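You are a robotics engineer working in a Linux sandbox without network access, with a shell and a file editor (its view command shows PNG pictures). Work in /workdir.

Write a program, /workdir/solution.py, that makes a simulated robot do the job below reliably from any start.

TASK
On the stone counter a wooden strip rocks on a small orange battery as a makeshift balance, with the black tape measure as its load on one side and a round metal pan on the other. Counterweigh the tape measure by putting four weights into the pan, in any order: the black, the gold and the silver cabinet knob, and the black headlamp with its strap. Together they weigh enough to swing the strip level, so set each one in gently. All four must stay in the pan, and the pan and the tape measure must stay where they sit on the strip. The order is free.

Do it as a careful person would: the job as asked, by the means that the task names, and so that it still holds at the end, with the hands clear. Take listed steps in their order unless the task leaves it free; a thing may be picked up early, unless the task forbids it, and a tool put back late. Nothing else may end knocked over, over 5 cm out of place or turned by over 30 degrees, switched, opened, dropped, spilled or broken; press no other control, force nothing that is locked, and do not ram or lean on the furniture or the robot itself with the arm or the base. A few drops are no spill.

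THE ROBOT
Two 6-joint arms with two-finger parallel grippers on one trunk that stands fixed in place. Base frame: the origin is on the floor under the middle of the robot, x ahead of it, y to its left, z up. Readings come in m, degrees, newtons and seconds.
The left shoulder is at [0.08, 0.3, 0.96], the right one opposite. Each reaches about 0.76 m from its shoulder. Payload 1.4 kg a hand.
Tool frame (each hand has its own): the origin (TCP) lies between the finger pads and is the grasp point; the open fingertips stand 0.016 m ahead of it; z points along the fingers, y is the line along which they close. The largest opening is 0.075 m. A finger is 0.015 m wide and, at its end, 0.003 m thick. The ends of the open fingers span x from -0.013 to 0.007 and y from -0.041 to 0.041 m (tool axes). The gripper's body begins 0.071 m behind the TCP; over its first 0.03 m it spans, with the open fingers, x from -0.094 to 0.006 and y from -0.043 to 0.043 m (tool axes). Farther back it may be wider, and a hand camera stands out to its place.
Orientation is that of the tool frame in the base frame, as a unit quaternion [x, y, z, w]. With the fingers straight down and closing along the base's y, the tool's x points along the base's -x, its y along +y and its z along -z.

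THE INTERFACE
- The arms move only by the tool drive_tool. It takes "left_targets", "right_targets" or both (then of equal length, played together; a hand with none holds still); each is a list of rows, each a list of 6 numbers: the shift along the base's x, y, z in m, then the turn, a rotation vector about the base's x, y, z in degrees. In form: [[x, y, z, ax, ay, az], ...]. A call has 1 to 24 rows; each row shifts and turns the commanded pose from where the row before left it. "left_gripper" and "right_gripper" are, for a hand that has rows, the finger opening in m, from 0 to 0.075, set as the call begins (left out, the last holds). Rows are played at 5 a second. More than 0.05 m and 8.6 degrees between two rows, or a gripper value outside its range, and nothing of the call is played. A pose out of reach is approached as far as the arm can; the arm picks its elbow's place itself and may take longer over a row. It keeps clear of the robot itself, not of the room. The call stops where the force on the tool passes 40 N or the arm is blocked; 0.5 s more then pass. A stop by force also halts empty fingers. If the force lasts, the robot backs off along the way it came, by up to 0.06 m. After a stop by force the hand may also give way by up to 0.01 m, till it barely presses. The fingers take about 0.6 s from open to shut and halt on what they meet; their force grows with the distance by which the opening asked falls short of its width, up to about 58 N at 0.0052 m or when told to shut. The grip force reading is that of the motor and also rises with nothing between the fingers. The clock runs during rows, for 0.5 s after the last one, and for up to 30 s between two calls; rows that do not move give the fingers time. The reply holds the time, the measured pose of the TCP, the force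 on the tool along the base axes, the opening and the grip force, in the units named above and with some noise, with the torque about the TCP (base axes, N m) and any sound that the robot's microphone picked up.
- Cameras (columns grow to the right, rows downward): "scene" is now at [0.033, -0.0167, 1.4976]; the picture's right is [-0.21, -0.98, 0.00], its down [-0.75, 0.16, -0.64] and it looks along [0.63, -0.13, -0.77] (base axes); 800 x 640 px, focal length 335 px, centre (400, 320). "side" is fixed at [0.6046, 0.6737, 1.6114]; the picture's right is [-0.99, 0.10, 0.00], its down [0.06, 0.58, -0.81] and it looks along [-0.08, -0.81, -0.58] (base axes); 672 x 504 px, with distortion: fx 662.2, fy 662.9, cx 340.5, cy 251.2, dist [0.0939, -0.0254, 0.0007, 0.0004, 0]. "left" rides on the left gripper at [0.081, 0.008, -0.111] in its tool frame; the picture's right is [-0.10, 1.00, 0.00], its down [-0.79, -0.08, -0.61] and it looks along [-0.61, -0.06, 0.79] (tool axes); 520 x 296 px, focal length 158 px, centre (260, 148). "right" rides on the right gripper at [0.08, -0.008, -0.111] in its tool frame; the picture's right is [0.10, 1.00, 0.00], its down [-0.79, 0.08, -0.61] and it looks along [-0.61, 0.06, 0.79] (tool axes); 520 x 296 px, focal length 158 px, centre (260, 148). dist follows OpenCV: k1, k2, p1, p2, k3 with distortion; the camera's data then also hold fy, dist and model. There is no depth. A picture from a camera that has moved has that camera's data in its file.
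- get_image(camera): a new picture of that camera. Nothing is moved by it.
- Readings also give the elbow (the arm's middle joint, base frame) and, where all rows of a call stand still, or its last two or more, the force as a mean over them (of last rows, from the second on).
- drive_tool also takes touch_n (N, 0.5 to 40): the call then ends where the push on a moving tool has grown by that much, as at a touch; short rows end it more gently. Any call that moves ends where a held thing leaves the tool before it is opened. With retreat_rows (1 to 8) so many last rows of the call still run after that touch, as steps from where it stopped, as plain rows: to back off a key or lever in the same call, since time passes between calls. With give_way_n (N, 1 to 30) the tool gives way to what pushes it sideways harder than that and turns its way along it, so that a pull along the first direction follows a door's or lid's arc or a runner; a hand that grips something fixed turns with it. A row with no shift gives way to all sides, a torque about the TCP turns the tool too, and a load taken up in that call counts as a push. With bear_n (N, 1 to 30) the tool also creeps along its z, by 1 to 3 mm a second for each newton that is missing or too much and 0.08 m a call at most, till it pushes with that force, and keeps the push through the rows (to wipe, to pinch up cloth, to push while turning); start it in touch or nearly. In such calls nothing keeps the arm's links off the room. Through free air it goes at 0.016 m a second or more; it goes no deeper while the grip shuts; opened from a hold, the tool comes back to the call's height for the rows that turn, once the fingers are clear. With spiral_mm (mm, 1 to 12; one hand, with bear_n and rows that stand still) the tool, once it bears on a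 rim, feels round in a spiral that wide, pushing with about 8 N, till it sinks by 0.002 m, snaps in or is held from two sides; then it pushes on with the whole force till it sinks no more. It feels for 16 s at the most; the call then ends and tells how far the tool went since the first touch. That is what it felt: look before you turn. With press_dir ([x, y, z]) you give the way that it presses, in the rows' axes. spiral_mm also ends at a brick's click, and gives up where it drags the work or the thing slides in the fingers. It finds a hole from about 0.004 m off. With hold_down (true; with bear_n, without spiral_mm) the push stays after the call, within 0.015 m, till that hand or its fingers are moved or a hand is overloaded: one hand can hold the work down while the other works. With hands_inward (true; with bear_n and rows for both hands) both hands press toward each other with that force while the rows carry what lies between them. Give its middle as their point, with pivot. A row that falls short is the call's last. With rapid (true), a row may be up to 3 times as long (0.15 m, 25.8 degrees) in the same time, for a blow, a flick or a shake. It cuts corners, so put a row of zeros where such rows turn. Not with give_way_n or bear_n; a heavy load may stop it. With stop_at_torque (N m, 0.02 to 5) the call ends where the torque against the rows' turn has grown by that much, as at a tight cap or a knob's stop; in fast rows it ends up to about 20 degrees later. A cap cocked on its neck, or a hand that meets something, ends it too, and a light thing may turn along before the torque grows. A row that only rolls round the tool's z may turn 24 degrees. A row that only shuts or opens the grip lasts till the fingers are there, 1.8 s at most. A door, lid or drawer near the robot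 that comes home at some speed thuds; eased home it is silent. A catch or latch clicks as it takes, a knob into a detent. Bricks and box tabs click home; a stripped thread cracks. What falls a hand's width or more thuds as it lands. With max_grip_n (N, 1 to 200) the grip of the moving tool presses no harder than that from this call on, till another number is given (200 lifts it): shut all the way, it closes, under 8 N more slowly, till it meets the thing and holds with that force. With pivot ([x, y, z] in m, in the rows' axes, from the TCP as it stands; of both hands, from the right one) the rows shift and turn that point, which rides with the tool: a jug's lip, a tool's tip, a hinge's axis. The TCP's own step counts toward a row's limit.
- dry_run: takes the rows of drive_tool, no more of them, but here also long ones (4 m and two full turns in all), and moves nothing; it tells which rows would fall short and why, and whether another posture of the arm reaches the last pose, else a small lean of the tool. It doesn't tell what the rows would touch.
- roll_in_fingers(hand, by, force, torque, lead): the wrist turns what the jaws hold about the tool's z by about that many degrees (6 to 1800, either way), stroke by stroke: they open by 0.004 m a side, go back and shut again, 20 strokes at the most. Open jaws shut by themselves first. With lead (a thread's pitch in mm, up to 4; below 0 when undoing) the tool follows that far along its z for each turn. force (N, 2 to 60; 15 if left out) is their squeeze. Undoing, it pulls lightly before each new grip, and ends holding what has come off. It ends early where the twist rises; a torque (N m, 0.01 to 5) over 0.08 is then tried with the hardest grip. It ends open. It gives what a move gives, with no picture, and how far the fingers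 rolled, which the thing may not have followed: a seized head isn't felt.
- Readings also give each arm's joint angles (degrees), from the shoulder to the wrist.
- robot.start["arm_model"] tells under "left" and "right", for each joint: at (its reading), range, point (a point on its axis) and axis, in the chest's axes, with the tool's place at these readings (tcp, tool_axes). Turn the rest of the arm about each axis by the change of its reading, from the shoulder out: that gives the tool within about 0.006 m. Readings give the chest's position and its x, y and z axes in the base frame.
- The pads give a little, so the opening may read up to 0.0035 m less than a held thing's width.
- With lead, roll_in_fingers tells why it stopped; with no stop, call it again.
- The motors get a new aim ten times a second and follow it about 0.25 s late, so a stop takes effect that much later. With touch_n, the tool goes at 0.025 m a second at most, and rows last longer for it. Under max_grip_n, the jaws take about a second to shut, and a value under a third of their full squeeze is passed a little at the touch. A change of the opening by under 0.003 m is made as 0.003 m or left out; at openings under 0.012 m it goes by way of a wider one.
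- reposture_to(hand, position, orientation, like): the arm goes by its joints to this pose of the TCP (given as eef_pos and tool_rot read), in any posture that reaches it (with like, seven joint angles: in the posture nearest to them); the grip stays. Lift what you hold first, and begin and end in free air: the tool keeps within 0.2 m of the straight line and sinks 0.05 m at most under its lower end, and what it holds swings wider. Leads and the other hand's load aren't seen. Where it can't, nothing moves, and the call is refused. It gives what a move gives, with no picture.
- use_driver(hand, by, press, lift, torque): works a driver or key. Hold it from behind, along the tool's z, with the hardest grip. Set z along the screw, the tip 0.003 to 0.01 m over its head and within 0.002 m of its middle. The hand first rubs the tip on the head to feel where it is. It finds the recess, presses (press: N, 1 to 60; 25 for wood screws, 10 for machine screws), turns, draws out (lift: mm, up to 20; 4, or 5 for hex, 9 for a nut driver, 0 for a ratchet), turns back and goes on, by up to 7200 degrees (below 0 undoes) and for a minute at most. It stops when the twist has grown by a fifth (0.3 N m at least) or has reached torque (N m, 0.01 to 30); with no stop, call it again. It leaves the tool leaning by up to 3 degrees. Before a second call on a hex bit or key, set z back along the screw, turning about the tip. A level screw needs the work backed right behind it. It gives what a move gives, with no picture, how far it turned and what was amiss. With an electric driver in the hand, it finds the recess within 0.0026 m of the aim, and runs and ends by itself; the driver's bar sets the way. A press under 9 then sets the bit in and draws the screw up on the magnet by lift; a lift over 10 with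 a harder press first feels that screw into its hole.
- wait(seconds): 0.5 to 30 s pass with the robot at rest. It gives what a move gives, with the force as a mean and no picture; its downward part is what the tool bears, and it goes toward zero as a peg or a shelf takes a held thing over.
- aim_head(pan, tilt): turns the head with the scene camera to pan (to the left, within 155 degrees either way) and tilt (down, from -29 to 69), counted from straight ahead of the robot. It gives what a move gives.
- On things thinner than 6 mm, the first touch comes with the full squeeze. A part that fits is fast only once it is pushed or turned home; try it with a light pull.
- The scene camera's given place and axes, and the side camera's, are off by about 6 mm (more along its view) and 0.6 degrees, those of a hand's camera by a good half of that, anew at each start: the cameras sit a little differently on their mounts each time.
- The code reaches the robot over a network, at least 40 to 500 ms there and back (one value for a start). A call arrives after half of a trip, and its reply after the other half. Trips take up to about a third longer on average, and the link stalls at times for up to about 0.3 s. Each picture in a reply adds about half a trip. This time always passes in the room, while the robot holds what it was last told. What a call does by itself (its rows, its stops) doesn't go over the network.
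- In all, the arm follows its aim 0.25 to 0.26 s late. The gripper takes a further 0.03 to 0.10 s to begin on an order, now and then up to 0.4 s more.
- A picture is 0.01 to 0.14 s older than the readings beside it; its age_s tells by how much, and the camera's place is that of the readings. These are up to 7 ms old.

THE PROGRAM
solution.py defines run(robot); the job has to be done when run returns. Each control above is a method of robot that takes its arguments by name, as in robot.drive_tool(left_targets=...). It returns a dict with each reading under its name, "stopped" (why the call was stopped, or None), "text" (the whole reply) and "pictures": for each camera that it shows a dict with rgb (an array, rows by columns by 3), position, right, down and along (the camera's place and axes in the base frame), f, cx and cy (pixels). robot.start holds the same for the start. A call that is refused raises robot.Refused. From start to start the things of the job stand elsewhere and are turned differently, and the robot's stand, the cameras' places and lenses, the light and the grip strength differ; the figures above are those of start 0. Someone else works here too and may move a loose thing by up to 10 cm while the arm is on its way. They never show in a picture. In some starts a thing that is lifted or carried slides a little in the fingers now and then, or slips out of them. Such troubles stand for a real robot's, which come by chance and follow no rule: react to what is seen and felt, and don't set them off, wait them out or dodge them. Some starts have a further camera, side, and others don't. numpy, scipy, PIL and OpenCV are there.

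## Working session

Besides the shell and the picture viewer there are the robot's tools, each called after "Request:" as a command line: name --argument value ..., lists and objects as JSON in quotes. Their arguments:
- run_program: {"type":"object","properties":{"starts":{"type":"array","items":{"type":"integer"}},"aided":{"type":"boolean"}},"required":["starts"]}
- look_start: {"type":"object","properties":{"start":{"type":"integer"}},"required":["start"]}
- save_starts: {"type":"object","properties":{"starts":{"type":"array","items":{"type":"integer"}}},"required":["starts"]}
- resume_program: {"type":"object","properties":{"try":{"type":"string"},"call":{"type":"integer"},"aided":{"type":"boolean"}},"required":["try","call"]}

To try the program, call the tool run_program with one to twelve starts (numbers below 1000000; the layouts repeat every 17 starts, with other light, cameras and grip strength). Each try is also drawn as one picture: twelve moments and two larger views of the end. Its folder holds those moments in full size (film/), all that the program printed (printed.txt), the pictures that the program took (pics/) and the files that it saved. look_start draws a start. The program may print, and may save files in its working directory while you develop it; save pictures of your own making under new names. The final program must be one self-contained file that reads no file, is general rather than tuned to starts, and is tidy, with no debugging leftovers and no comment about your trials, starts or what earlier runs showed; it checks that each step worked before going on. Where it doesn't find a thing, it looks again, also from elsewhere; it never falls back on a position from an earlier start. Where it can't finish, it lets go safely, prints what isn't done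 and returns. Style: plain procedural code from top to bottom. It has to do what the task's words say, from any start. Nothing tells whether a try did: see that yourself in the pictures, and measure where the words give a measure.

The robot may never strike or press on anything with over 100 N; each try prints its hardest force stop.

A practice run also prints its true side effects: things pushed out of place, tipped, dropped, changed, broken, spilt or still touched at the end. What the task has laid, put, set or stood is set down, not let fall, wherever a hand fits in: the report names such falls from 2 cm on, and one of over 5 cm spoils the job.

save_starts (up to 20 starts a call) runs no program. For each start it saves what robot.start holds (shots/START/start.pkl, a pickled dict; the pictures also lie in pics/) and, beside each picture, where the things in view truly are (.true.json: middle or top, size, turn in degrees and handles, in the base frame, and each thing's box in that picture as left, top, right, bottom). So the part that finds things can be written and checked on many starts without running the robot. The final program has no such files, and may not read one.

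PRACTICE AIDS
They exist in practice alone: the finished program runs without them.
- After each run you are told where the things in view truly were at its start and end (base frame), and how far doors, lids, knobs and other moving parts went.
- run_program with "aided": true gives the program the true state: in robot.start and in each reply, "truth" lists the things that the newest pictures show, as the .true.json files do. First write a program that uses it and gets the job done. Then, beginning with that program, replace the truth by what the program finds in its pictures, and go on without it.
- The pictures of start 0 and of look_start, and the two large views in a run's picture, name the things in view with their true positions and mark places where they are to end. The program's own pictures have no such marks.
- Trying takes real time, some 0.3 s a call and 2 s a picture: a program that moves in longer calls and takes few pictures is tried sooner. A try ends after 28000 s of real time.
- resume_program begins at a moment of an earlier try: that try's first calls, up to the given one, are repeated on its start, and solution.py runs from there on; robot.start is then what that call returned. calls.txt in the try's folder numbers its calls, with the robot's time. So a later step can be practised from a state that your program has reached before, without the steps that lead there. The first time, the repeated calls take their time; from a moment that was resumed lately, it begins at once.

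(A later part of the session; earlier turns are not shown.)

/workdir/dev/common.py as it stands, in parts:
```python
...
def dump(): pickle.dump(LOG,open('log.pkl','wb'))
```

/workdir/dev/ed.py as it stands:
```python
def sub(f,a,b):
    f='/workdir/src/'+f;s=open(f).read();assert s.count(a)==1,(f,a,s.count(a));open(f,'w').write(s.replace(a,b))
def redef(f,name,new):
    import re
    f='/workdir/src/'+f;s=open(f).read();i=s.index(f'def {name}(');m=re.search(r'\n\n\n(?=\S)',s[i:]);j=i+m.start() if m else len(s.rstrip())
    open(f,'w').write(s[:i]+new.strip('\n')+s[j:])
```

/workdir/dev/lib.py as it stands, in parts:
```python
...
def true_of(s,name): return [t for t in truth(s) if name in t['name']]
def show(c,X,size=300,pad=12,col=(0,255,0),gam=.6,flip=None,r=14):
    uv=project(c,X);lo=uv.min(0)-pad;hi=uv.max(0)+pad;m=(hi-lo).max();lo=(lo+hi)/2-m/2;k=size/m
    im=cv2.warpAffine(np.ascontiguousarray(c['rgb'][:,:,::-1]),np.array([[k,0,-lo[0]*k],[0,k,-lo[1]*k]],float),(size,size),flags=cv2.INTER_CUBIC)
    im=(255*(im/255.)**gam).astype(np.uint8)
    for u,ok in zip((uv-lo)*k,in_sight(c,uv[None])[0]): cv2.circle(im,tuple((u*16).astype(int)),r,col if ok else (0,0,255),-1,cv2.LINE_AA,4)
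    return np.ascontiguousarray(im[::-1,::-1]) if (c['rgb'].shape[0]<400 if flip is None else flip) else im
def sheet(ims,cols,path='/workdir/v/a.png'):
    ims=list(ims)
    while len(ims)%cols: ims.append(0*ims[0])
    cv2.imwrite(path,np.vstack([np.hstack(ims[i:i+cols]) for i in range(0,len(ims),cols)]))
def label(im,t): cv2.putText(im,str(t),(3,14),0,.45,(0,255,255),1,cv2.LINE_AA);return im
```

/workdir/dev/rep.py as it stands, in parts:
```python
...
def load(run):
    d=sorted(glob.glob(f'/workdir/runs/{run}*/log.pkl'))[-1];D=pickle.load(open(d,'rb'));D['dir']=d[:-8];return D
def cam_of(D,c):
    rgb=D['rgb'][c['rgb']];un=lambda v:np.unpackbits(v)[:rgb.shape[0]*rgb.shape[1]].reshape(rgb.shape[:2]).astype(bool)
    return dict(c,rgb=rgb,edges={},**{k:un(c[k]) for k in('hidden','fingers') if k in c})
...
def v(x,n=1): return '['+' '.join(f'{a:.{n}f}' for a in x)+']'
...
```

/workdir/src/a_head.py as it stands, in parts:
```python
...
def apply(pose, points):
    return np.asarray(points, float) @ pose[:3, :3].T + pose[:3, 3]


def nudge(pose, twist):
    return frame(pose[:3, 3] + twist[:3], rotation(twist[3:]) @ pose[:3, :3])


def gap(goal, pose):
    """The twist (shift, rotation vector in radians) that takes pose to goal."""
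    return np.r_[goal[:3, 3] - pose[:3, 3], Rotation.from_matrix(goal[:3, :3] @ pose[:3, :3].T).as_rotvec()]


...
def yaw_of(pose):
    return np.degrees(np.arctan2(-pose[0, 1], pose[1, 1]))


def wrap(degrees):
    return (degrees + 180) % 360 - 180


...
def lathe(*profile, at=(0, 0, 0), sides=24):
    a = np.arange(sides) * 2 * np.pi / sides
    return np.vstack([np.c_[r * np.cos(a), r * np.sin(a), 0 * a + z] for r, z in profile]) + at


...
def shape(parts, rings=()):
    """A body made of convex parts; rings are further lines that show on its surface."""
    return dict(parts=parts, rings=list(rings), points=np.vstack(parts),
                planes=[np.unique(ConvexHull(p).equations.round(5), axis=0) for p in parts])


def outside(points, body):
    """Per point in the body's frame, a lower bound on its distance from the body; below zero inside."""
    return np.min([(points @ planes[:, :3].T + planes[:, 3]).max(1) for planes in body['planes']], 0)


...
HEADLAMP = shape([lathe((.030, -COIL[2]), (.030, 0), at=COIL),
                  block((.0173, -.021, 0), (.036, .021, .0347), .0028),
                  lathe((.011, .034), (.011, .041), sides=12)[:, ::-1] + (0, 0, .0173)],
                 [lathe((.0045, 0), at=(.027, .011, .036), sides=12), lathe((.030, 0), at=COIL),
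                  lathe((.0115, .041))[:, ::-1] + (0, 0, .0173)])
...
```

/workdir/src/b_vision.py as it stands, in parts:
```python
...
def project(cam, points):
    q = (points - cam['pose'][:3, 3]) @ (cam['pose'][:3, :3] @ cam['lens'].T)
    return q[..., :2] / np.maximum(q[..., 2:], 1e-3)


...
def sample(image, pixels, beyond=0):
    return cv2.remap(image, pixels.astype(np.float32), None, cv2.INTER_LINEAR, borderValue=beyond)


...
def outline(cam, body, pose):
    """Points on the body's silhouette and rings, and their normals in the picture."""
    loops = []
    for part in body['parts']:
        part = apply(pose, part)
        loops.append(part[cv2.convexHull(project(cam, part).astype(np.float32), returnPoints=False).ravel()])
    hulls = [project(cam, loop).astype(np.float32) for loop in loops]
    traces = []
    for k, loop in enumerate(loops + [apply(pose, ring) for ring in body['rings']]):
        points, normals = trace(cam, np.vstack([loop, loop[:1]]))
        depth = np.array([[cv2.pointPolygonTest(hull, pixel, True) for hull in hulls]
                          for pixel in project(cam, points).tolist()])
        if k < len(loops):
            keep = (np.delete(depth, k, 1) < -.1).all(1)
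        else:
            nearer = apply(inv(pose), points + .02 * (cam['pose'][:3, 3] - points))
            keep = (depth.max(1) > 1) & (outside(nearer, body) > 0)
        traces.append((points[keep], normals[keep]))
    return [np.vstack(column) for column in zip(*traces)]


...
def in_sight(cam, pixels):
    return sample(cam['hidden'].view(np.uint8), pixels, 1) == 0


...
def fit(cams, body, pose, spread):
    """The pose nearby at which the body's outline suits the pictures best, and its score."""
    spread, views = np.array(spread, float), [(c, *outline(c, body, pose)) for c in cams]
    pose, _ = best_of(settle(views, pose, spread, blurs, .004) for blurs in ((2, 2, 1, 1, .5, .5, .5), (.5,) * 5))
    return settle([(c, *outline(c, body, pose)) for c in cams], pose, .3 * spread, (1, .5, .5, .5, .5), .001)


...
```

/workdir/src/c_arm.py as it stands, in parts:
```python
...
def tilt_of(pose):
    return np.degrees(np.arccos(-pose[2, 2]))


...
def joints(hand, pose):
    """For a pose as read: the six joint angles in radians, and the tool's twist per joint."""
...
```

```bash
cd /workdir; cat > dev/t30.py <<'E'
exec(open('/workdir/dev/rep.py').read().split("if __name__")[0])
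for run in sys.argv[1:]:
    D=load(run);out=[]
    for e in D['log']:
        if e[0]=='look' and e[3]['agree']<70: out.append(f"{e[1]:.0f}{e[2][0]} n{e[3]['agree']} {v(e[5][:3,3]*1e3,0)} h{yaw_of(e[5]):.0f} t{tilt_of(e[5]):.0f} w{e[6]*1e3:.0f}")
    print(run,len([e for e in D['log'] if e[0]=='look']),len(out),'; '.join(out[:14]))
E
python3 dev/t30.py 015_start24 015_start33 015_start34 015_start29 015_start26; python3 dev/rep.py 015_start24 318 343 "look note move fit" | cut -c1-120
```

```text
015_start24 71 28 283l n30 [497 -120 945] h-42 t55 w40; 314l n67 [527 -172 988] h-42 t67 w40; 321l n0 [531 -173 943] h-42 t64 w40; 331l n45 [545 77 961] h-14 t68 w17; 335l n26 [606 161 1050] h-12 t77 w17; 338l n31 [602 161 1075] h-13 t80 w17; 340l n31 [597 164 1100] h-12 t83 w17; 349l n0 [524 -166 969] h-40 t77 w17; 351l n30 [523 -167 989] h-40 t79 w17; 354l n2 [522 -166 1014] h-41 t81 w17; 361l n2 [524 -168 976] h-41 t78 w17; 364l n24 [523 -167 1000] h-41 t80 w17; 366l n15 [522 -166 1029] h-41 t83 w17; 374l n0 [523 -168 968] h-41 t77 w17
015_start33 95 41 105r n62 [591 -19 971] h69 t57 w64; 116r n24 [590 -17 986] h71 t59 w75; 145l n68 [588 -24 935] h-50 t55 w75; 187l n22 [612 -46 997] h-33 t73 w66; 191l n29 [610 -46 1023] h-33 t75 w66; 194l n13 [608 -44 1045] h-33 t77 w66; 261l n55 [612 -38 996] h-23 t72 w66; 271l n0 [615 -43 948] h-21 t68 w66; 287l n17 [722 96 1057] h-15 t74 w45; 291l n31 [720 97 1079] h-15 t76 w45; 294l n44 [717 98 1100] h-15 t78 w45; 306l n0 [617 -42 955] h-20 t68 w45; 379l n63 [610 -42 1000] h-21 t72 w66; 390l n0 [614 -44 944] h-21 t68 w66
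015_start34 70 13 229l n0 [598 38 944] h18 t68 w67; 244l n0 [731 99 1061] h-17 t77 w45; 247l n9 [728 99 1088] h-17 t80 w45; 250l n31 [724 100 1110] h-17 t82 w45; 405l n0 [600 38 943] h19 t68 w66; 411l n69 [597 37 967] h18 t67 w45; 422l n7 [727 97 1061] h-16 t77 w45; 426l n5 [722 99 1081] h-16 t78 w45; 428l n41 [719 101 1108] h-15 t81 w45; 517l n0 [607 40 943] h18 t68 w66; 532l n3 [727 95 1063] h-18 t78 w45; 536l n18 [721 97 1093] h-18 t80 w45; 538l n26 [717 98 1116] h-18 t82 w45
015_start29 105 22 70l n67 [637 1 988] h-24 t64 w75; 140l n2 [618 73 939] h-27 t60 w75; 154l n34 [619 70 940] h-32 t60 w75; 186l n14 [612 233 1001] h51 t63 w75; 204l n17 [610 233 940] h55 t60 w75; 356l n0 [663 271 946] h-5 t68 w66; 430l n4 [665 270 944] h-3 t68 w66; 446l n5 [734 105 1059] h-15 t77 w45; 449l n2 [732 106 1078] h-15 t79 w45; 451l n38 [727 107 1104] h-15 t81 w45; 591l n6 [662 272 944] h1 t68 w66; 606l n2 [733 99 1063] h-17 t78 w45; 608l n9 [730 100 1086] h-17 t80 w45; 611l n33 [725 101 1111] h-16 t82 w45
015_start26 69 3 91r n64 [561 21 968] h70 t53 w64; 100r n63 [561 20 984] h72 t53 w75; 119l n66 [561 13 988] h-55 t50 w75
318     move l [531 -174 980] [-0.1 -0.2 -0.5] [-2.3, 2.0, -0.2]
320     move l [531 -173 956] [-0.2 1.0 -2.0] [-2.5, 1.3, 2.9]
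321     move l [531 -173 949] [0.3 -0.2 2.3] [-0.1, 0.0, 2.0]
321     move l [531 -173 943] [-0.1 0.6 -0.9] [-1.3, 1.7, 1.2]
321 look l 0 [0.0 0.0 0.0 0.0 0.0 0.0] at [531 -173 943] h-42 t64 w39.6
321 NOTE miss [ 0.9 -0.7  0.2]
324 NOTE width 0.0166
326     move l [531 -169 953] [-0.8 3.0 -9.3] [4.2, -4.9, -2.4]
327     move l [530 -170 967] [-0.2 -0.5 1.3] [1.0, -0.9, -1.6]
327 look l 109 [-0.9 -0.2 -1.8 0.1 -0.2 -0.1] at [530 -170 965] h-42 t63 w16.6
327   fit see_hold KNOB 0.33 [2.3 0.8 1.5 0.7 3.4 0.0]
331     move l [543 74 960] [-1.0 0.1 5.6] [7.8, -4.2, -0.6]
331 look l 45 [1.4 2.2 1.3 -0.0 -0.2 0.6] at [545 77 961] h-14 t68 w16.6
331   fit see_hold KNOB 0.36 [-1.3 -0.4 -1.1 -1.4 7.7 -0.8]
334     move l [547 77 1053] [2.0 0.1 -0.3] [-0.1, 0.0, -2.8]
335     move l [606 161 1050] [-0.1 1.4 -3.6] [-0.9, -1.0, -0.3]
335 look l 26 [0.0 0.0 0.0 0.0 0.0 0.0] at [606 161 1050] h-12 t77 w16.6
338     move l [602 161 1075] [0.2 -1.7 -0.3] [6.4, -1.0, 0.3]
338 look l 31 [0.0 0.0 0.0 0.0 0.0 0.0] at [602 161 1075] h-13 t80 w16.6
340     move l [597 164 1100] [0.4 1.3 0.5] [-0.7, 0.0, -2.6]
340 look l 31 [0.0 0.0 0.0 0.0 0.0 0.0] at [597 164 1100] h-12 t83 w16.6
342     move l [590 165 1124] [0.2 -0.6 -0.6] [3.6, -0.4, -0.3]
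342 NOTE TROUBLE the left hand does not find its place over the counter
```

```bash
cd /workdir; cat > dev/t31.py <<'E'
exec(open('/workdir/dev/rep.py').read().split("if __name__")[0])
ims=[]
for run,ts in (('015_start24',(331,335,340)),('015_start33',(187,287)),('015_start34',(244,250)),('015_start29',(186,446))):
    D=load(run)
    for e in D['log']:
        if e[0]=='look' and round(e[1]) in ts:
            c=cam_of(D,e[3]);im=np.ascontiguousarray(c['rgb'][:,:,::-1]).copy()
            im[(c['hidden']^cv2.erode(c['hidden'].view(np.uint8),np.ones((3,3))).astype(bool))]=(0,0,255)
            ims.append(label(np.ascontiguousarray(im[::-1,::-1]),f"{run[-2:]} {e[1]:.0f} n{c['agree']} t{tilt_of(e[5]):.0f} z{e[5][2,3]*1e3:.0f}"))
sheet(ims[:9],3)
E
python3 dev/t31.py
```

```text
(no output)
```

View /workdir/v/a.png

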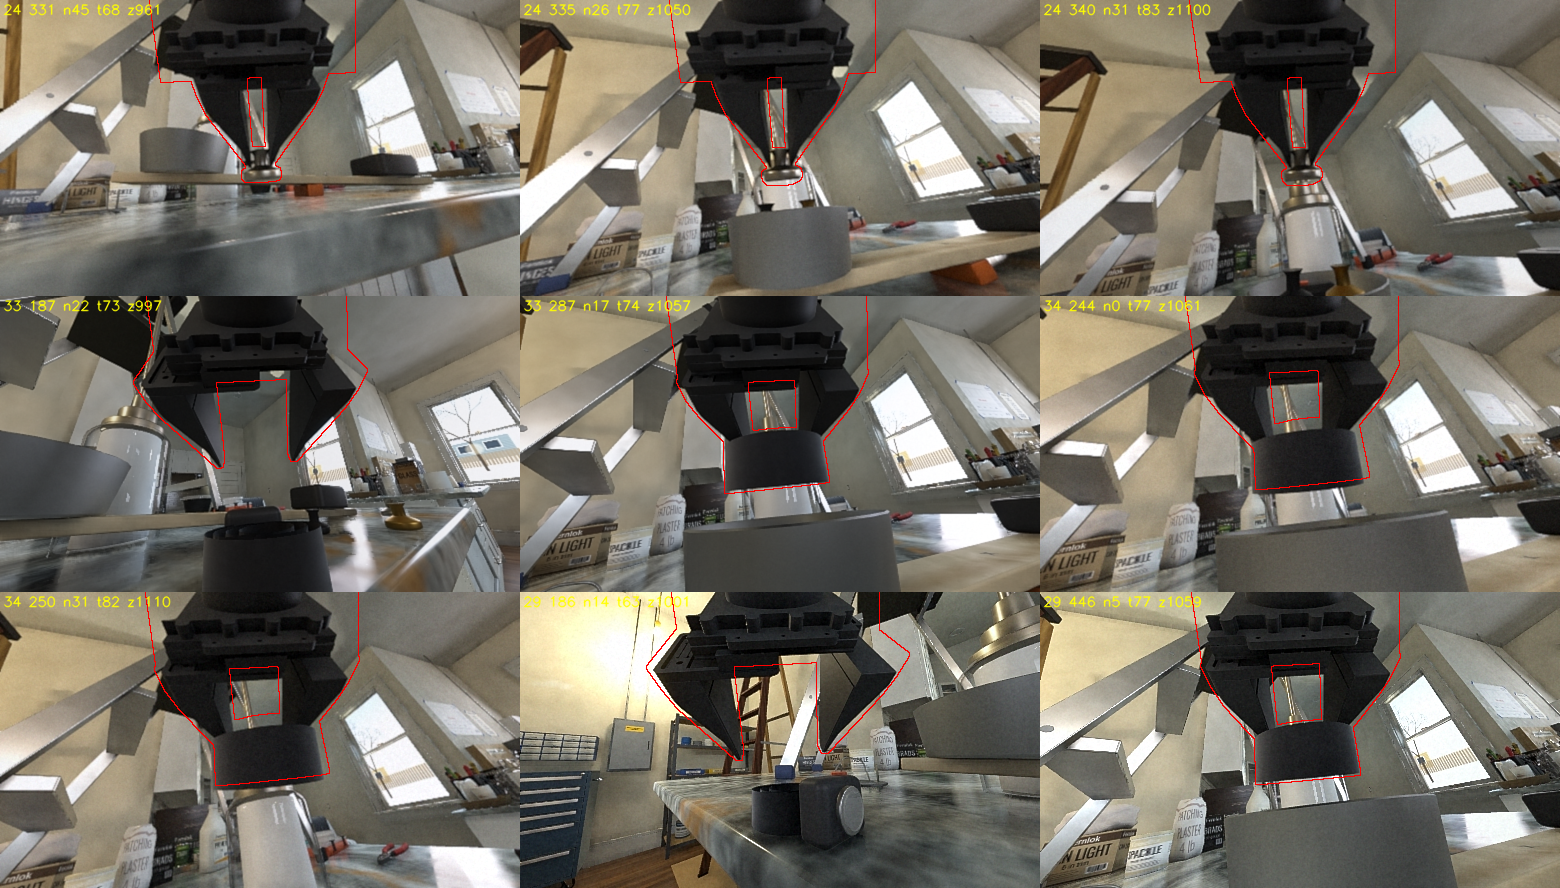

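```bash
cd /workdir; cat > dev/t32.py <<'E'
exec(open('/workdir/dev/rep.py').read().split("if __name__")[0])
ims=[]
for d in sorted(glob.glob(f'/workdir/runs/{sys.argv[1]}/log.pkl')):
    run=d.split('/')[-2];D=load(run);L=D['log']
    for i,e in enumerate(L):
        if e[0]=='note' and e[2][0]=='TROUBLE' and 'not seen' in e[2][1]:
            f=[x for x in L[:i] if x[0]=='fit'][-1];lk=[x for x in L[:i] if x[0]=='look'][-1];c=cam_of(D,f[3][-1])
            tr=[t for t in [x for x in L[:i] if x[0]=='truth'][-1][3] if f[4].lower() in t['name']]
            off=min([norm(np.array(t['centre'][:2])-f[5][:2,3]) for t in tr]+[9])
            ims.append(label(show(c,outline(c,globals()[f[4]],f[6])[0],260,r=10,pad=20),f"{run[-2:]} {e[1]:.0f} s{f[7]:.2f} n{lk[3]['agree']} z{lk[5][2,3]*1e3:.0f} d{off*1e3:.0f}"))
sheet(ims,5)
E
python3 dev/t32.py "015_*"; python3 dev/rep.py 015_start34 140 160 "look note move fit" | cut -c1-120; python3 dev/rep.py 015_start26 250 261 "look note move fit" | cut -c1-120;  python3 dev/rep.py 015_start29 515 526 "look note move" | cut -c1-120; python3 dev/rep.py 015_start34 700 709 "look note move" | cut -c1-120
```

```text
142     move r [587 40 987] [2.1 3.9 -5.2] [-11.5, -7.5, -2.7]
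142 look r 107 [3.0 -8.1 -4.4 -0.7 0.5 -0.0] at [590 32 983] h59 t59 w74.9
142   fit see_weight HEADLAMP 0.28 [-3.8 0.4 0.0 0.0 -0.0 8.2]
144     move r [581 37 972] [-1.4 0.5 -1.2] [-12.4, -5.9, -1.9]
144 look r 125 [-1.6 1.6 0.4 0.4 0.1 0.1] at [580 39 972] h67 t57 w74.9
144   fit see_weight HEADLAMP 0.27 [0.7 -0.0 0.0 0.0 -0.0 0.0]
147     move r [585 36 972] [1.1 -1.0 0.3] [-7.9, -3.4, -1.7]
148     move r [589 38 964] [3.5 1.9 12.1] [-12.4, -5.8, -1.1]
150     move r [593 41 963] [4.4 3.1 14.6] [-7.5, -3.1, 1.5]
151     move r [599 44 956] [6.0 3.4 8.3] [-10.3, -4.8, 2.1]
152     move r [600 46 954] [1.0 1.9 9.6] [-2.3, -1.2, 5.1]
153     move r [600 48 952] [0.0 1.6 8.2] [-5.7, -2.7, 5.6]
154     move r [601 49 950] [0.6 1.6 7.5] [-4.4, -3.8, 5.9]
156     move r [602 52 948] [1.4 2.8 6.6] [-0.9, -0.9, 9.0]
157     move r [603 54 946] [0.8 2.0 5.0] [-11.3, -6.7, 7.6]
158     move r [603 56 945] [0.1 2.0 5.4] [-9.6, -5.5, 9.2]
159     move r [603 56 945] [0.2 0.4 5.8] [2.6, 0.3, 14.5]
159 NOTE TROUBLE the right hand does not come down
252     move l [666 88 1061] [0.7 0.1 0.8] [10.2, -3.8, 2.6]
252 look l 78 [-0.8 -1.8 -1.0 0.2 0.2 -0.1] at [665 86 1060] h-19 t64 w54.1
252   fit see_pan PAN 0.47 [0.4 -0.4 -0.1 0.0 0.0 0.0]
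252   fit see_pan PAN 0.13 [3.5 -4.5 -3.1 0.0 0.0 0.0]
252   fit see_pan PAN 0.09 [-2.4 1.1 3.5 0.0 0.0 0.0]
252   fit put_in_pan HEADLAMP 0.14 [-3.4 -1.3 -1.1 -0.0 0.0 -0.6]
252 NOTE step left knob pan
259     move l [560 -112 1020] [-1.7 0.8 21.6] [-2.4, 1.5, 0.4]
260     move l [562 -114 978] [0.0 -1.5 -20.0] [-5.4, 3.4, -0.2]
260 NOTE TROUBLE the left hand does not get there
524     move l [663 271 1023] [-2.2 0.3 22.6] [3.3, 0.2, 2.2]
525     move l [666 271 979] [0.9 0.3 -21.6] [2.5, 0.0, 2.1]
525 NOTE TROUBLE the left hand does not get there
707     move l [585 29 1025] [-1.4 -0.1 24.2] [-1.7, -0.1, 2.0]
708     move l [588 29 980] [1.8 -0.5 -20.7] [1.0, -1.3, 1.1]
708 NOTE TROUBLE the left hand does not get there
```

View /workdir/v/a.png

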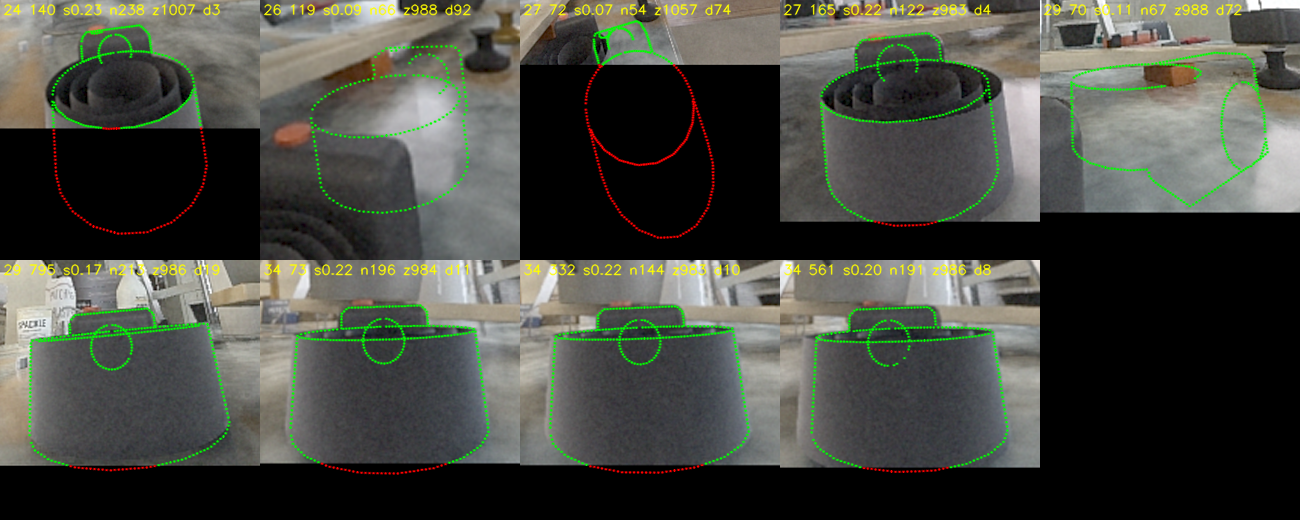

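```bash
cd /workdir; python3 - <<'E'
exec(open('/workdir/dev/rep.py').read().split("if __name__")[0])
D=load('015_start34')
for e in D['log']:
    if e[0]=='look' and 141<e[1]<146: off=gap(e[5],e[7]);print(v(off*U));last=e
    if e[0]=='move' and 143<e[1]<160:
        print(round(e[1]),f'h{yaw_of(e[4]):.1f} t{tilt_of(e[4]):.1f}','goal',v(np.degrees(joints('right',nudge(e[3],-off))[0])),'got',v(np.degrees(joints('right',nudge(e[4],-off))[0])))
print([ (k,t[k]) for t in true_of(0,'headlamp') for k in t if k in('size','handles')],D['scene']['edge'],D['scene']['foot'][:2,3])
ims=[]
for e in D['log']:
    if e[0]=='look' and 143<e[1]<145: ims.append(np.ascontiguousarray(cam_of(D,e[3])['rgb'][::-1,::-1,::-1]))
cv2.imwrite('/workdir/v/a.png',cv2.resize(ims[0],None,fx=1.6,fy=1.6))
E
ls runs/015_start34/film | head -20
```

```text
[3.9 -11.5 -12.4 0.8 5.0 -0.7]
144 h67.2 t56.8 goal [27.9 -44.3 42.6 38.2 30.0 -28.6] got [28.1 -43.9 41.5 39.7 29.5 -28.6]
[2.3 -10.9 -10.5 0.9 5.3 -0.9]
147 h67.5 t57.5 goal [27.8 -43.7 42.1 38.2 30.1 -29.1] got [27.6 -43.4 41.5 38.7 30.3 -29.4]
148 h67.5 t57.9 goal [27.6 -41.5 41.6 38.6 30.3 -29.3] got [27.6 -42.6 42.2 36.6 30.4 -29.5]
150 h67.9 t58.7 goal [27.6 -41.1 42.3 36.6 30.3 -29.4] got [27.6 -41.5 41.2 35.8 30.7 -29.9]
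151 h68.2 t59.1 goal [27.6 -40.2 41.3 35.7 30.6 -29.8] got [27.6 -39.6 39.7 34.9 30.9 -30.2]
152 h68.4 t59.4 goal [27.6 -38.6 39.8 34.9 30.9 -30.1] got [27.6 -39.0 39.1 34.8 31.3 -30.1]
153 h68.8 t59.5 goal [27.6 -38.1 39.1 34.8 31.3 -30.0] got [27.5 -38.4 38.5 35.0 32.0 -29.9]
154 h68.9 t59.6 goal [27.5 -37.5 38.5 34.9 32.0 -29.9] got [27.5 -37.7 37.7 35.1 32.3 -29.6]
156 h69.3 t60.3 goal [27.5 -37.0 37.7 35.1 32.3 -29.5] got [27.5 -37.0 37.1 34.6 33.0 -29.4]
157 h69.6 t60.4 goal [27.5 -36.3 37.1 34.6 33.0 -29.4] got [27.5 -36.0 35.8 35.1 33.5 -29.2]
158 h70.2 t60.5 goal [27.5 -35.5 35.8 35.1 33.5 -29.2] got [27.5 -35.0 34.0 36.2 34.3 -29.3]
159 h70.2 t60.5 goal [27.5 -34.5 34.0 36.2 34.3 -29.2] got [27.5 -34.9 33.8 36.3 34.3 -29.2]
[('size', [0.066, 0.083, 0.036])] -0.1600000000000001 [ 0.714  -0.0776]
00_0s.png
01_20s.png
02_73s.png
03_96s.png
04_152s.png
05_183s.png
06_242s.png
07_296s.png
08_392s.png
09_504s.png
10_624s.png
11_708s.png
```

View /workdir/v/a.png

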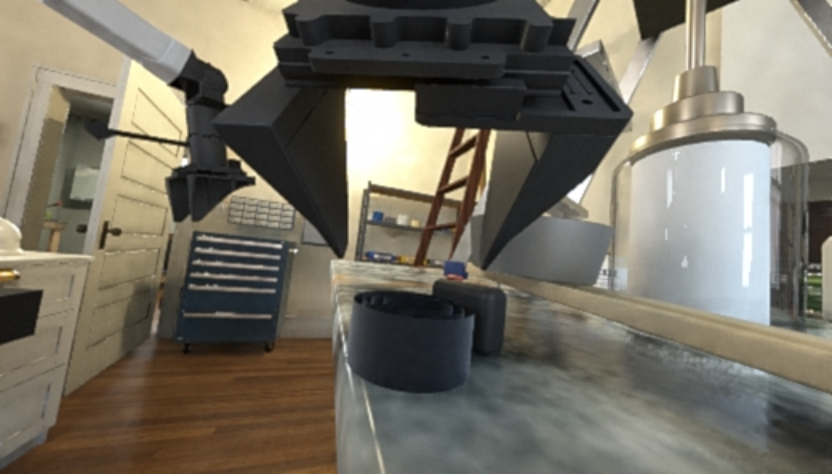

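```bash
cd /workdir; cat > dev/t33.py <<'E'
exec(open('/workdir/dev/rep.py').read().split("if __name__")[0])
def lamp_views(pattern):
    for d in sorted(glob.glob(f'/workdir/runs/{pattern}/log.pkl')):
        run=d.split('/')[-2];D=load(run);T=None
        for e in D['log']:
            if e[0]=='truth':
                T=([t for t in e[3] if 'headlamp' in t['name']]+[None])[0]
            if e[0]=='fit' and e[2]=='see_weight' and e[4]=='HEADLAMP' and T and e[7]>.15:
                yield run,e[1],cam_of(D,e[3][0]),e[5],e[6],e[7],wrap(T['yaw']-90+yaw_of(D['scene']['foot']))
if __name__=='__main__':
    V=list(lamp_views('01[45]_*'));pickle.dump(V,open('/tmp/lampviews.pkl','wb'))
    err=np.array([wrap(yaw_of(T)-y) for _,_,_,_,T,_,y in V]);print(len(V),np.percentile(err,[2,10,50,90,98]))
    print([f'{r[-2:]}:{t:.0f}:{e:.0f}' for (r,t,*_),e in zip(V,err) if abs(e)>6])
    ims=[];n=440;g=(np.arange(n)-n/2)*.00025
    for z in (.0256,.0347):
      for back in (0,1):
        acc=0;cnt=1e-6
        for (r,t,c,_,T,s,y),e in zip(V,err):
            o=apply(inv(T),c['pose'][:3,3]);el=np.degrees(np.arctan2(o[2]-z,norm(o[:2])))
            if abs(e)<3 and el>24 and (o[0]<0)==back:
                P=np.stack([*np.meshgrid(g,-g),np.full((n,n),z)],-1);uv=project(c,apply(T,P.reshape(-1,3))).reshape(n,n,2)
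                ok=in_sight(c,uv)[...,None];im=sample(c['rgb'].astype(np.float32),uv);acc=acc+im*ok;cnt=cnt+ok
        im=np.ascontiguousarray((255*(acc/cnt/160).clip(0,1)**.6).astype(np.uint8)[:,:,::-1]) if np.ndim(acc) else np.zeros((n,n,3),np.uint8)
        for p in HEADLAMP['points'][HEADLAMP['points'][:,2]>.02]: cv2.circle(im,(int(p[0]/.00025+n/2),int(n/2-p[1]/.00025)),1,(0,255,0),-1)
        ims.append(label(im,f'z{z} back{back} n{np.max(cnt):.0f}'))
    sheet(ims,2)
E
python3 dev/t33.py
```

```text
164 [-5.734  -2.0169  1.301   4.5325 49.792 ]
['29:172:-9', '28:84:-7', '29:424:6', '29:738:7', '33:180:-8', '33:261:6', '34:142:67', '34:144:67', '34:561:7', '34:630:66', '34:633:65']
```

View /workdir/v/a.png

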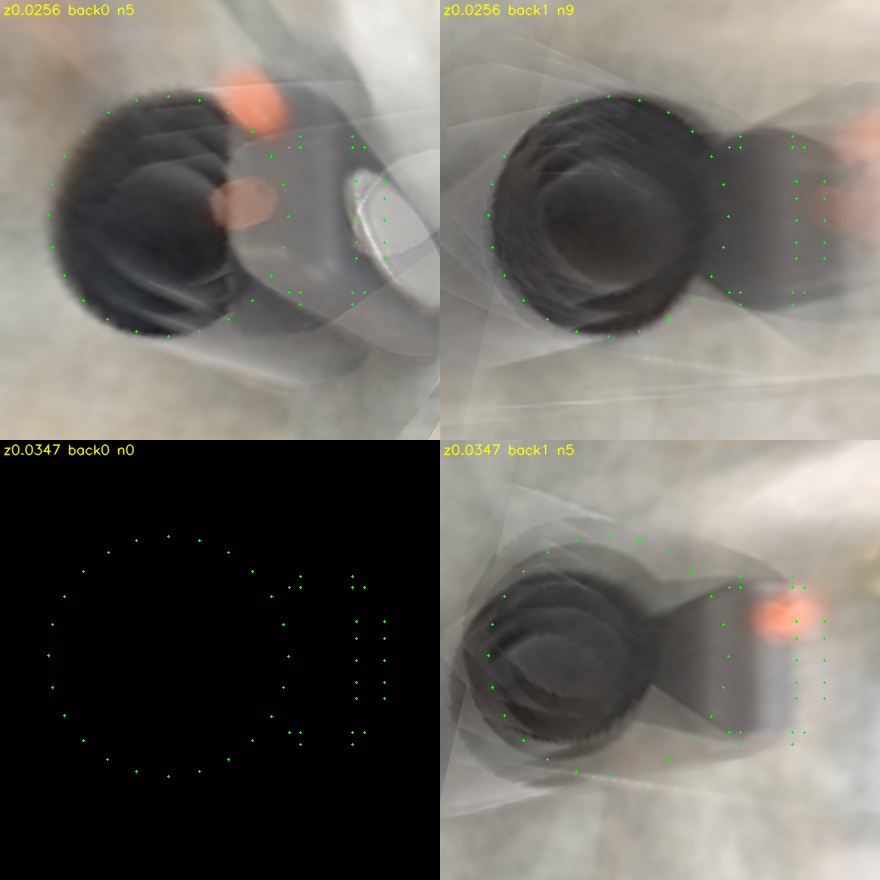

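```bash
cd /workdir; python3 dev/rep.py 015_start34 0 600 "note" | grep "found headlamp" | cut -c1-90; python3 - <<'E'
exec(open('/workdir/dev/ed.py').read())
sub('b_vision.py','''            nearer = apply(inv(pose), points + .02 * (cam['pose'][:3, 3] - points))
            keep = (depth.max(1) > 1) & (outside(nearer, body) > 0)
''','''            toward = cam['pose'][:3, 3] - points
            toward /= norm(toward, axis=1, keepdims=True)
            clear = [outside(apply(inv(pose), points + way * toward), body) > 0 for way in (.003, .008, .02, .04)]
            keep = (depth.max(1) > 1) & np.all(clear, 0)
''')
E
cat > dev/t34.py <<'E'
exec(open('/workdir/dev/rep.py').read().split("if __name__")[0])
V=[x for x in pickle.load(open('/tmp/lampviews.pkl','rb')) if abs(wrap(yaw_of(x[4])-x[6]))<20][::2]
def lamp(r=.030,c=(-.013,.001,.0256),ring=True):
    c=np.array(c)
    return shape([lathe((r,-c[2]),(r,0),at=c)]+HEADLAMP['parts'][1:],[HEADLAMP['rings'][0],lathe((r,0),at=c),HEADLAMP['rings'][2]])
for kw in eval(sys.argv[1]):
    B=lamp(**kw);R=[fit([c],B,T,(.003,.003,0,0,0,.07)) for _,_,c,_,T,_,_ in V];s=np.array([x[1] for x in R]);e=np.array([wrap(yaw_of(x[0])-w[6]) for x,w in zip(R,V)])
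    print(kw,f'{s.mean():.3f}',v(np.percentile(s,[0,5,20,50]),2),'yaw',f'{e.mean():.1f} {e.std():.1f}',flush=True)
E
(python3 dev/t34.py "[{},dict(r=.031),dict(r=.032,c=(-.012,.001,.0256)),dict(r=.031,c=(-.012,.001,.0256))]" > /tmp/p1 & python3 dev/t34.py "[dict(r=.031,c=(-.013,.0,.0256)),dict(r=.031,c=(-.013,.002,.0256)),dict(r=.031,c=(-.013,.001,.0264)),dict(r=.031,c=(-.014,.001,.0256))]" > /tmp/p2; wait); cat /tmp/p1 /tmp/p2
```

```text
36 NOTE found headlamp 0.33 [597.2 40.9 915.0 0.0 -0.0 22.2]
102 NOTE found headlamp 0.28 [588.4 49.4 915.0 0.0 -0.0 79.1]
191 NOTE found headlamp 0.37 [579.0 28.5 915.0 0.0 -0.0 20.9]
299 NOTE found headlamp 0.37 [582.8 31.7 915.0 0.0 -0.0 17.8]
362 NOTE found headlamp 0.31 [582.9 31.6 915.0 0.0 -0.0 17.1]
477 NOTE found headlamp 0.29 [588.9 33.4 915.0 0.0 -0.0 20.1]
590 NOTE found headlamp 0.27 [584.1 44.0 915.0 0.0 -0.0 77.5]
{} 0.322 [0.20 0.26 0.29 0.32] yaw 1.0 3.0
{'r': 0.031} 0.326 [0.20 0.26 0.28 0.32] yaw 0.8 2.8
{'r': 0.032, 'c': (-0.012, 0.001, 0.0256)} 0.323 [0.19 0.26 0.29 0.32] yaw 0.7 3.1
{'r': 0.031, 'c': (-0.012, 0.001, 0.0256)} 0.327 [0.20 0.27 0.29 0.32] yaw 0.7 3.0
{'r': 0.031, 'c': (-0.013, 0.0, 0.0256)} 0.328 [0.19 0.26 0.29 0.32] yaw 0.0 2.5
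{'r': 0.031, 'c': (-0.013, 0.002, 0.0256)} 0.324 [0.19 0.26 0.29 0.32] yaw 1.6 2.9
{'r': 0.031, 'c': (-0.013, 0.001, 0.0264)} 0.330 [0.24 0.27 0.30 0.32] yaw 1.2 3.1
{'r': 0.031, 'c': (-0.014, 0.001, 0.0256)} 0.325 [0.20 0.26 0.29 0.32] yaw 1.1 2.9
```

```bash
cd /workdir; cat > dev/t35.py <<'E'
exec(open('/workdir/dev/rep.py').read().split("if __name__")[0])
R={'KNOB':[],'HEADLAMP':[]}
for d in sorted(glob.glob(f'/workdir/runs/{sys.argv[1]}/log.pkl')):
    run=d.split('/')[-2];D=load(run)
    for e in D['log']:
        if e[0]=='truth': T=e[3]
        if e[0]=='look': L=e
        if e[0]=='fit' and e[2]=='see_hold':
            level=e[3][0]['pose']@inv(D['mount'][L[2]]);P=L[5]@inv(level)@e[6];mid=apply(P,(0,0,.013 if e[4]=='KNOB' else .018))
            t=min([t for t in T if e[4].lower() in t['name']],key=lambda t:norm(np.array(t['centre'])-mid),default=None)
            if t and norm(np.array(t['centre'])-mid)<.03:
                tilt=np.degrees(np.arccos(P[2,2]));R[e[4]].append((e[7],tilt,t['tilt'],*(gap(e[6],e[5])*U),int(run[-2:]),e[1]))
for k,r in R.items():
    r=np.array(r);print(k,len(r),'score',v(np.percentile(r[:,0],[0,5,50]),2),'est-true tilt',v(np.percentile(r[:,1]-r[:,2],[2,10,50,90,98])),'true',v(np.percentile(r[:,2],[10,50,90,100])),'corr',np.corrcoef(r[:,1],r[:,2])[0,1].round(2),'step sd',v(r[:,3:9].std(0)))
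    print([f'{x[9]:.0f}:{x[10]:.0f} s{x[0]:.2f} e{x[1]:.0f} t{x[2]:.0f}' for x in r if abs(x[1]-x[2])>5 or x[0]<.21])
E
python3 dev/t35.py "01[45]_*"; python3 dev/rep.py 015_start23 112 160 "note move truth text headlamp fit" | cut -c1-120 | grep -v -e knob -e see_pan | head -30;  python3 dev/rep.py 015_start29 236 283 "note truth move headlamp" | cut -c1-120 | grep -v knob | head -14
```

```text
KNOB 124 score [0.27 0.31 0.39] est-true tilt [-4.3 -2.4 0.8 2.7 3.4] true [0.3 2.0 5.0 16.0] corr 0.44 step sd [1.2 0.5 0.6 0.8 1.9 0.7]
['21:324 s0.40 e5 t16', '22:233 s0.40 e4 t10', '28:266 s0.42 e5 t0']
HEADLAMP 104 score [0.21 0.28 0.37] est-true tilt [-1.2 -0.7 0.1 1.0 1.4] true [0.0 2.0 5.7 12.0] corr 0.95 step sd [1.7 0.9 1.0 0.7 1.2 1.6]
['22:153 s0.21 e1 t1']
113     move l [570 51 982] [-1.2 -0.6 -0.4] [0.3, 0.1, 1.3]
114     move l [570 51 957] [-0.4 -0.1 -2.8] [-0.4, 0.0, 1.2]
115     move l [569 50 948] [-0.4 -0.5 -0.1] [-6.4, 3.6, 0.0]
116     move l [570 51 946] [0.7 0.1 1.0] [-5.3, 2.6, 0.5]
116   fit see_weight HEADLAMP 0.34 [-0.1 1.8 0.0 -0.0 0.0 -1.8]
116 NOTE miss [-0.5  2.  -1.2]
120 NOTE width 0.0458
122     move l [568 52 960] [-2.0 1.4 -6.6] [-1.5, 1.1, -4.0]
122 TRUE headlamp [545 66 948 57 1]
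122   fit see_hold HEADLAMP 0.37 [-1.1 1.0 0.3 0.6 0.0 -1.6]
125     move l [585 60 962] [-0.8 -2.3 1.1] [2.8, -0.2, 0.0]
125 TRUE headlamp [559 68 950 75 0]
125   fit see_hold HEADLAMP 0.34 [-0.3 -0.5 0.1 -0.5 -0.0 -0.4]
130.0 TEXT stopped in row 5 (left hand): the held thing left the tool; the commanded pose is now the measured one []
130 NOTE TROUBLE the left hand was stopped: stopped in row 5 (left hand): the held thing left the tool; the commanded po
134     move l [581 65 1083] [0.3 0.4 -2.8] [0.2, 0.9, -2.4]
138     move l [286 482 1001] [-1.8 -2.3 11.0] [-5.3, -3.7, -4.3]
138 TRUE headlamp [571 60 933 75 0]
143     move r [477 -103 1061] [5.2 4.1 -4.3] [-7.6, -3.9, -5.5]
146     move r [470 -179 1008] [-1.2 -1.7 3.0] [6.5, 3.1, 3.1]
150     move r [280 -480 993] [-4.3 2.5 0.8] [0.0, 2.2, -2.1]
154     move l [479 201 1062] [4.7 -1.7 -3.0] [-7.1, 1.8, -5.8]
158     move l [468 76 997] [-4.7 3.7 -7.9] [1.6, -0.4, 0.8]
158 NOTE survey 5
158 NOTE found headlamp 0.34 [577.9 58.1 915.0 0.0 -0.0 -14.0]
158 NOTE step left headlamp pan
237     move l [604 230 971] [0.6 1.6 -4.8] [-3.9, 1.3, -1.0]
238     move l [604 229 972] [0.5 -0.2 -0.0] [-6.3, 3.9, -1.4]
240     move l [605 229 956] [0.1 0.4 5.2] [-1.3, 1.0, 1.2]
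241     move l [604 229 942] [-0.8 -0.1 -2.3] [-11.3, 6.8, -2.2]
242     move l [604 229 941] [0.3 -0.1 3.2] [0.6, 0.1, 2.6]
242 NOTE miss [-4.2 -0.8 -3.6]
245 NOTE width 0.0644
247     move l [601 233 956] [-4.0 2.4 -7.7] [-3.6, 1.1, -1.9]
247 TRUE headlamp [585 216 947 -11 2]
250 NOTE TROUBLE the left hand was stopped: stopped in row 3 (left hand): the held thing left the tool; the commanded po
254     move l [603 275 1020] [-1.5 1.1 -4.4] [-0.1, -1.2, -2.6]
257     move l [299 488 1003] [-0.2 -1.1 10.2] [-1.8, -1.9, -2.1]
257 TRUE headlamp [599 260 933 -1 0]
262     move r [535 -229 1061] [4.4 2.8 -4.2] [-6.0, -0.5, -4.7]
```

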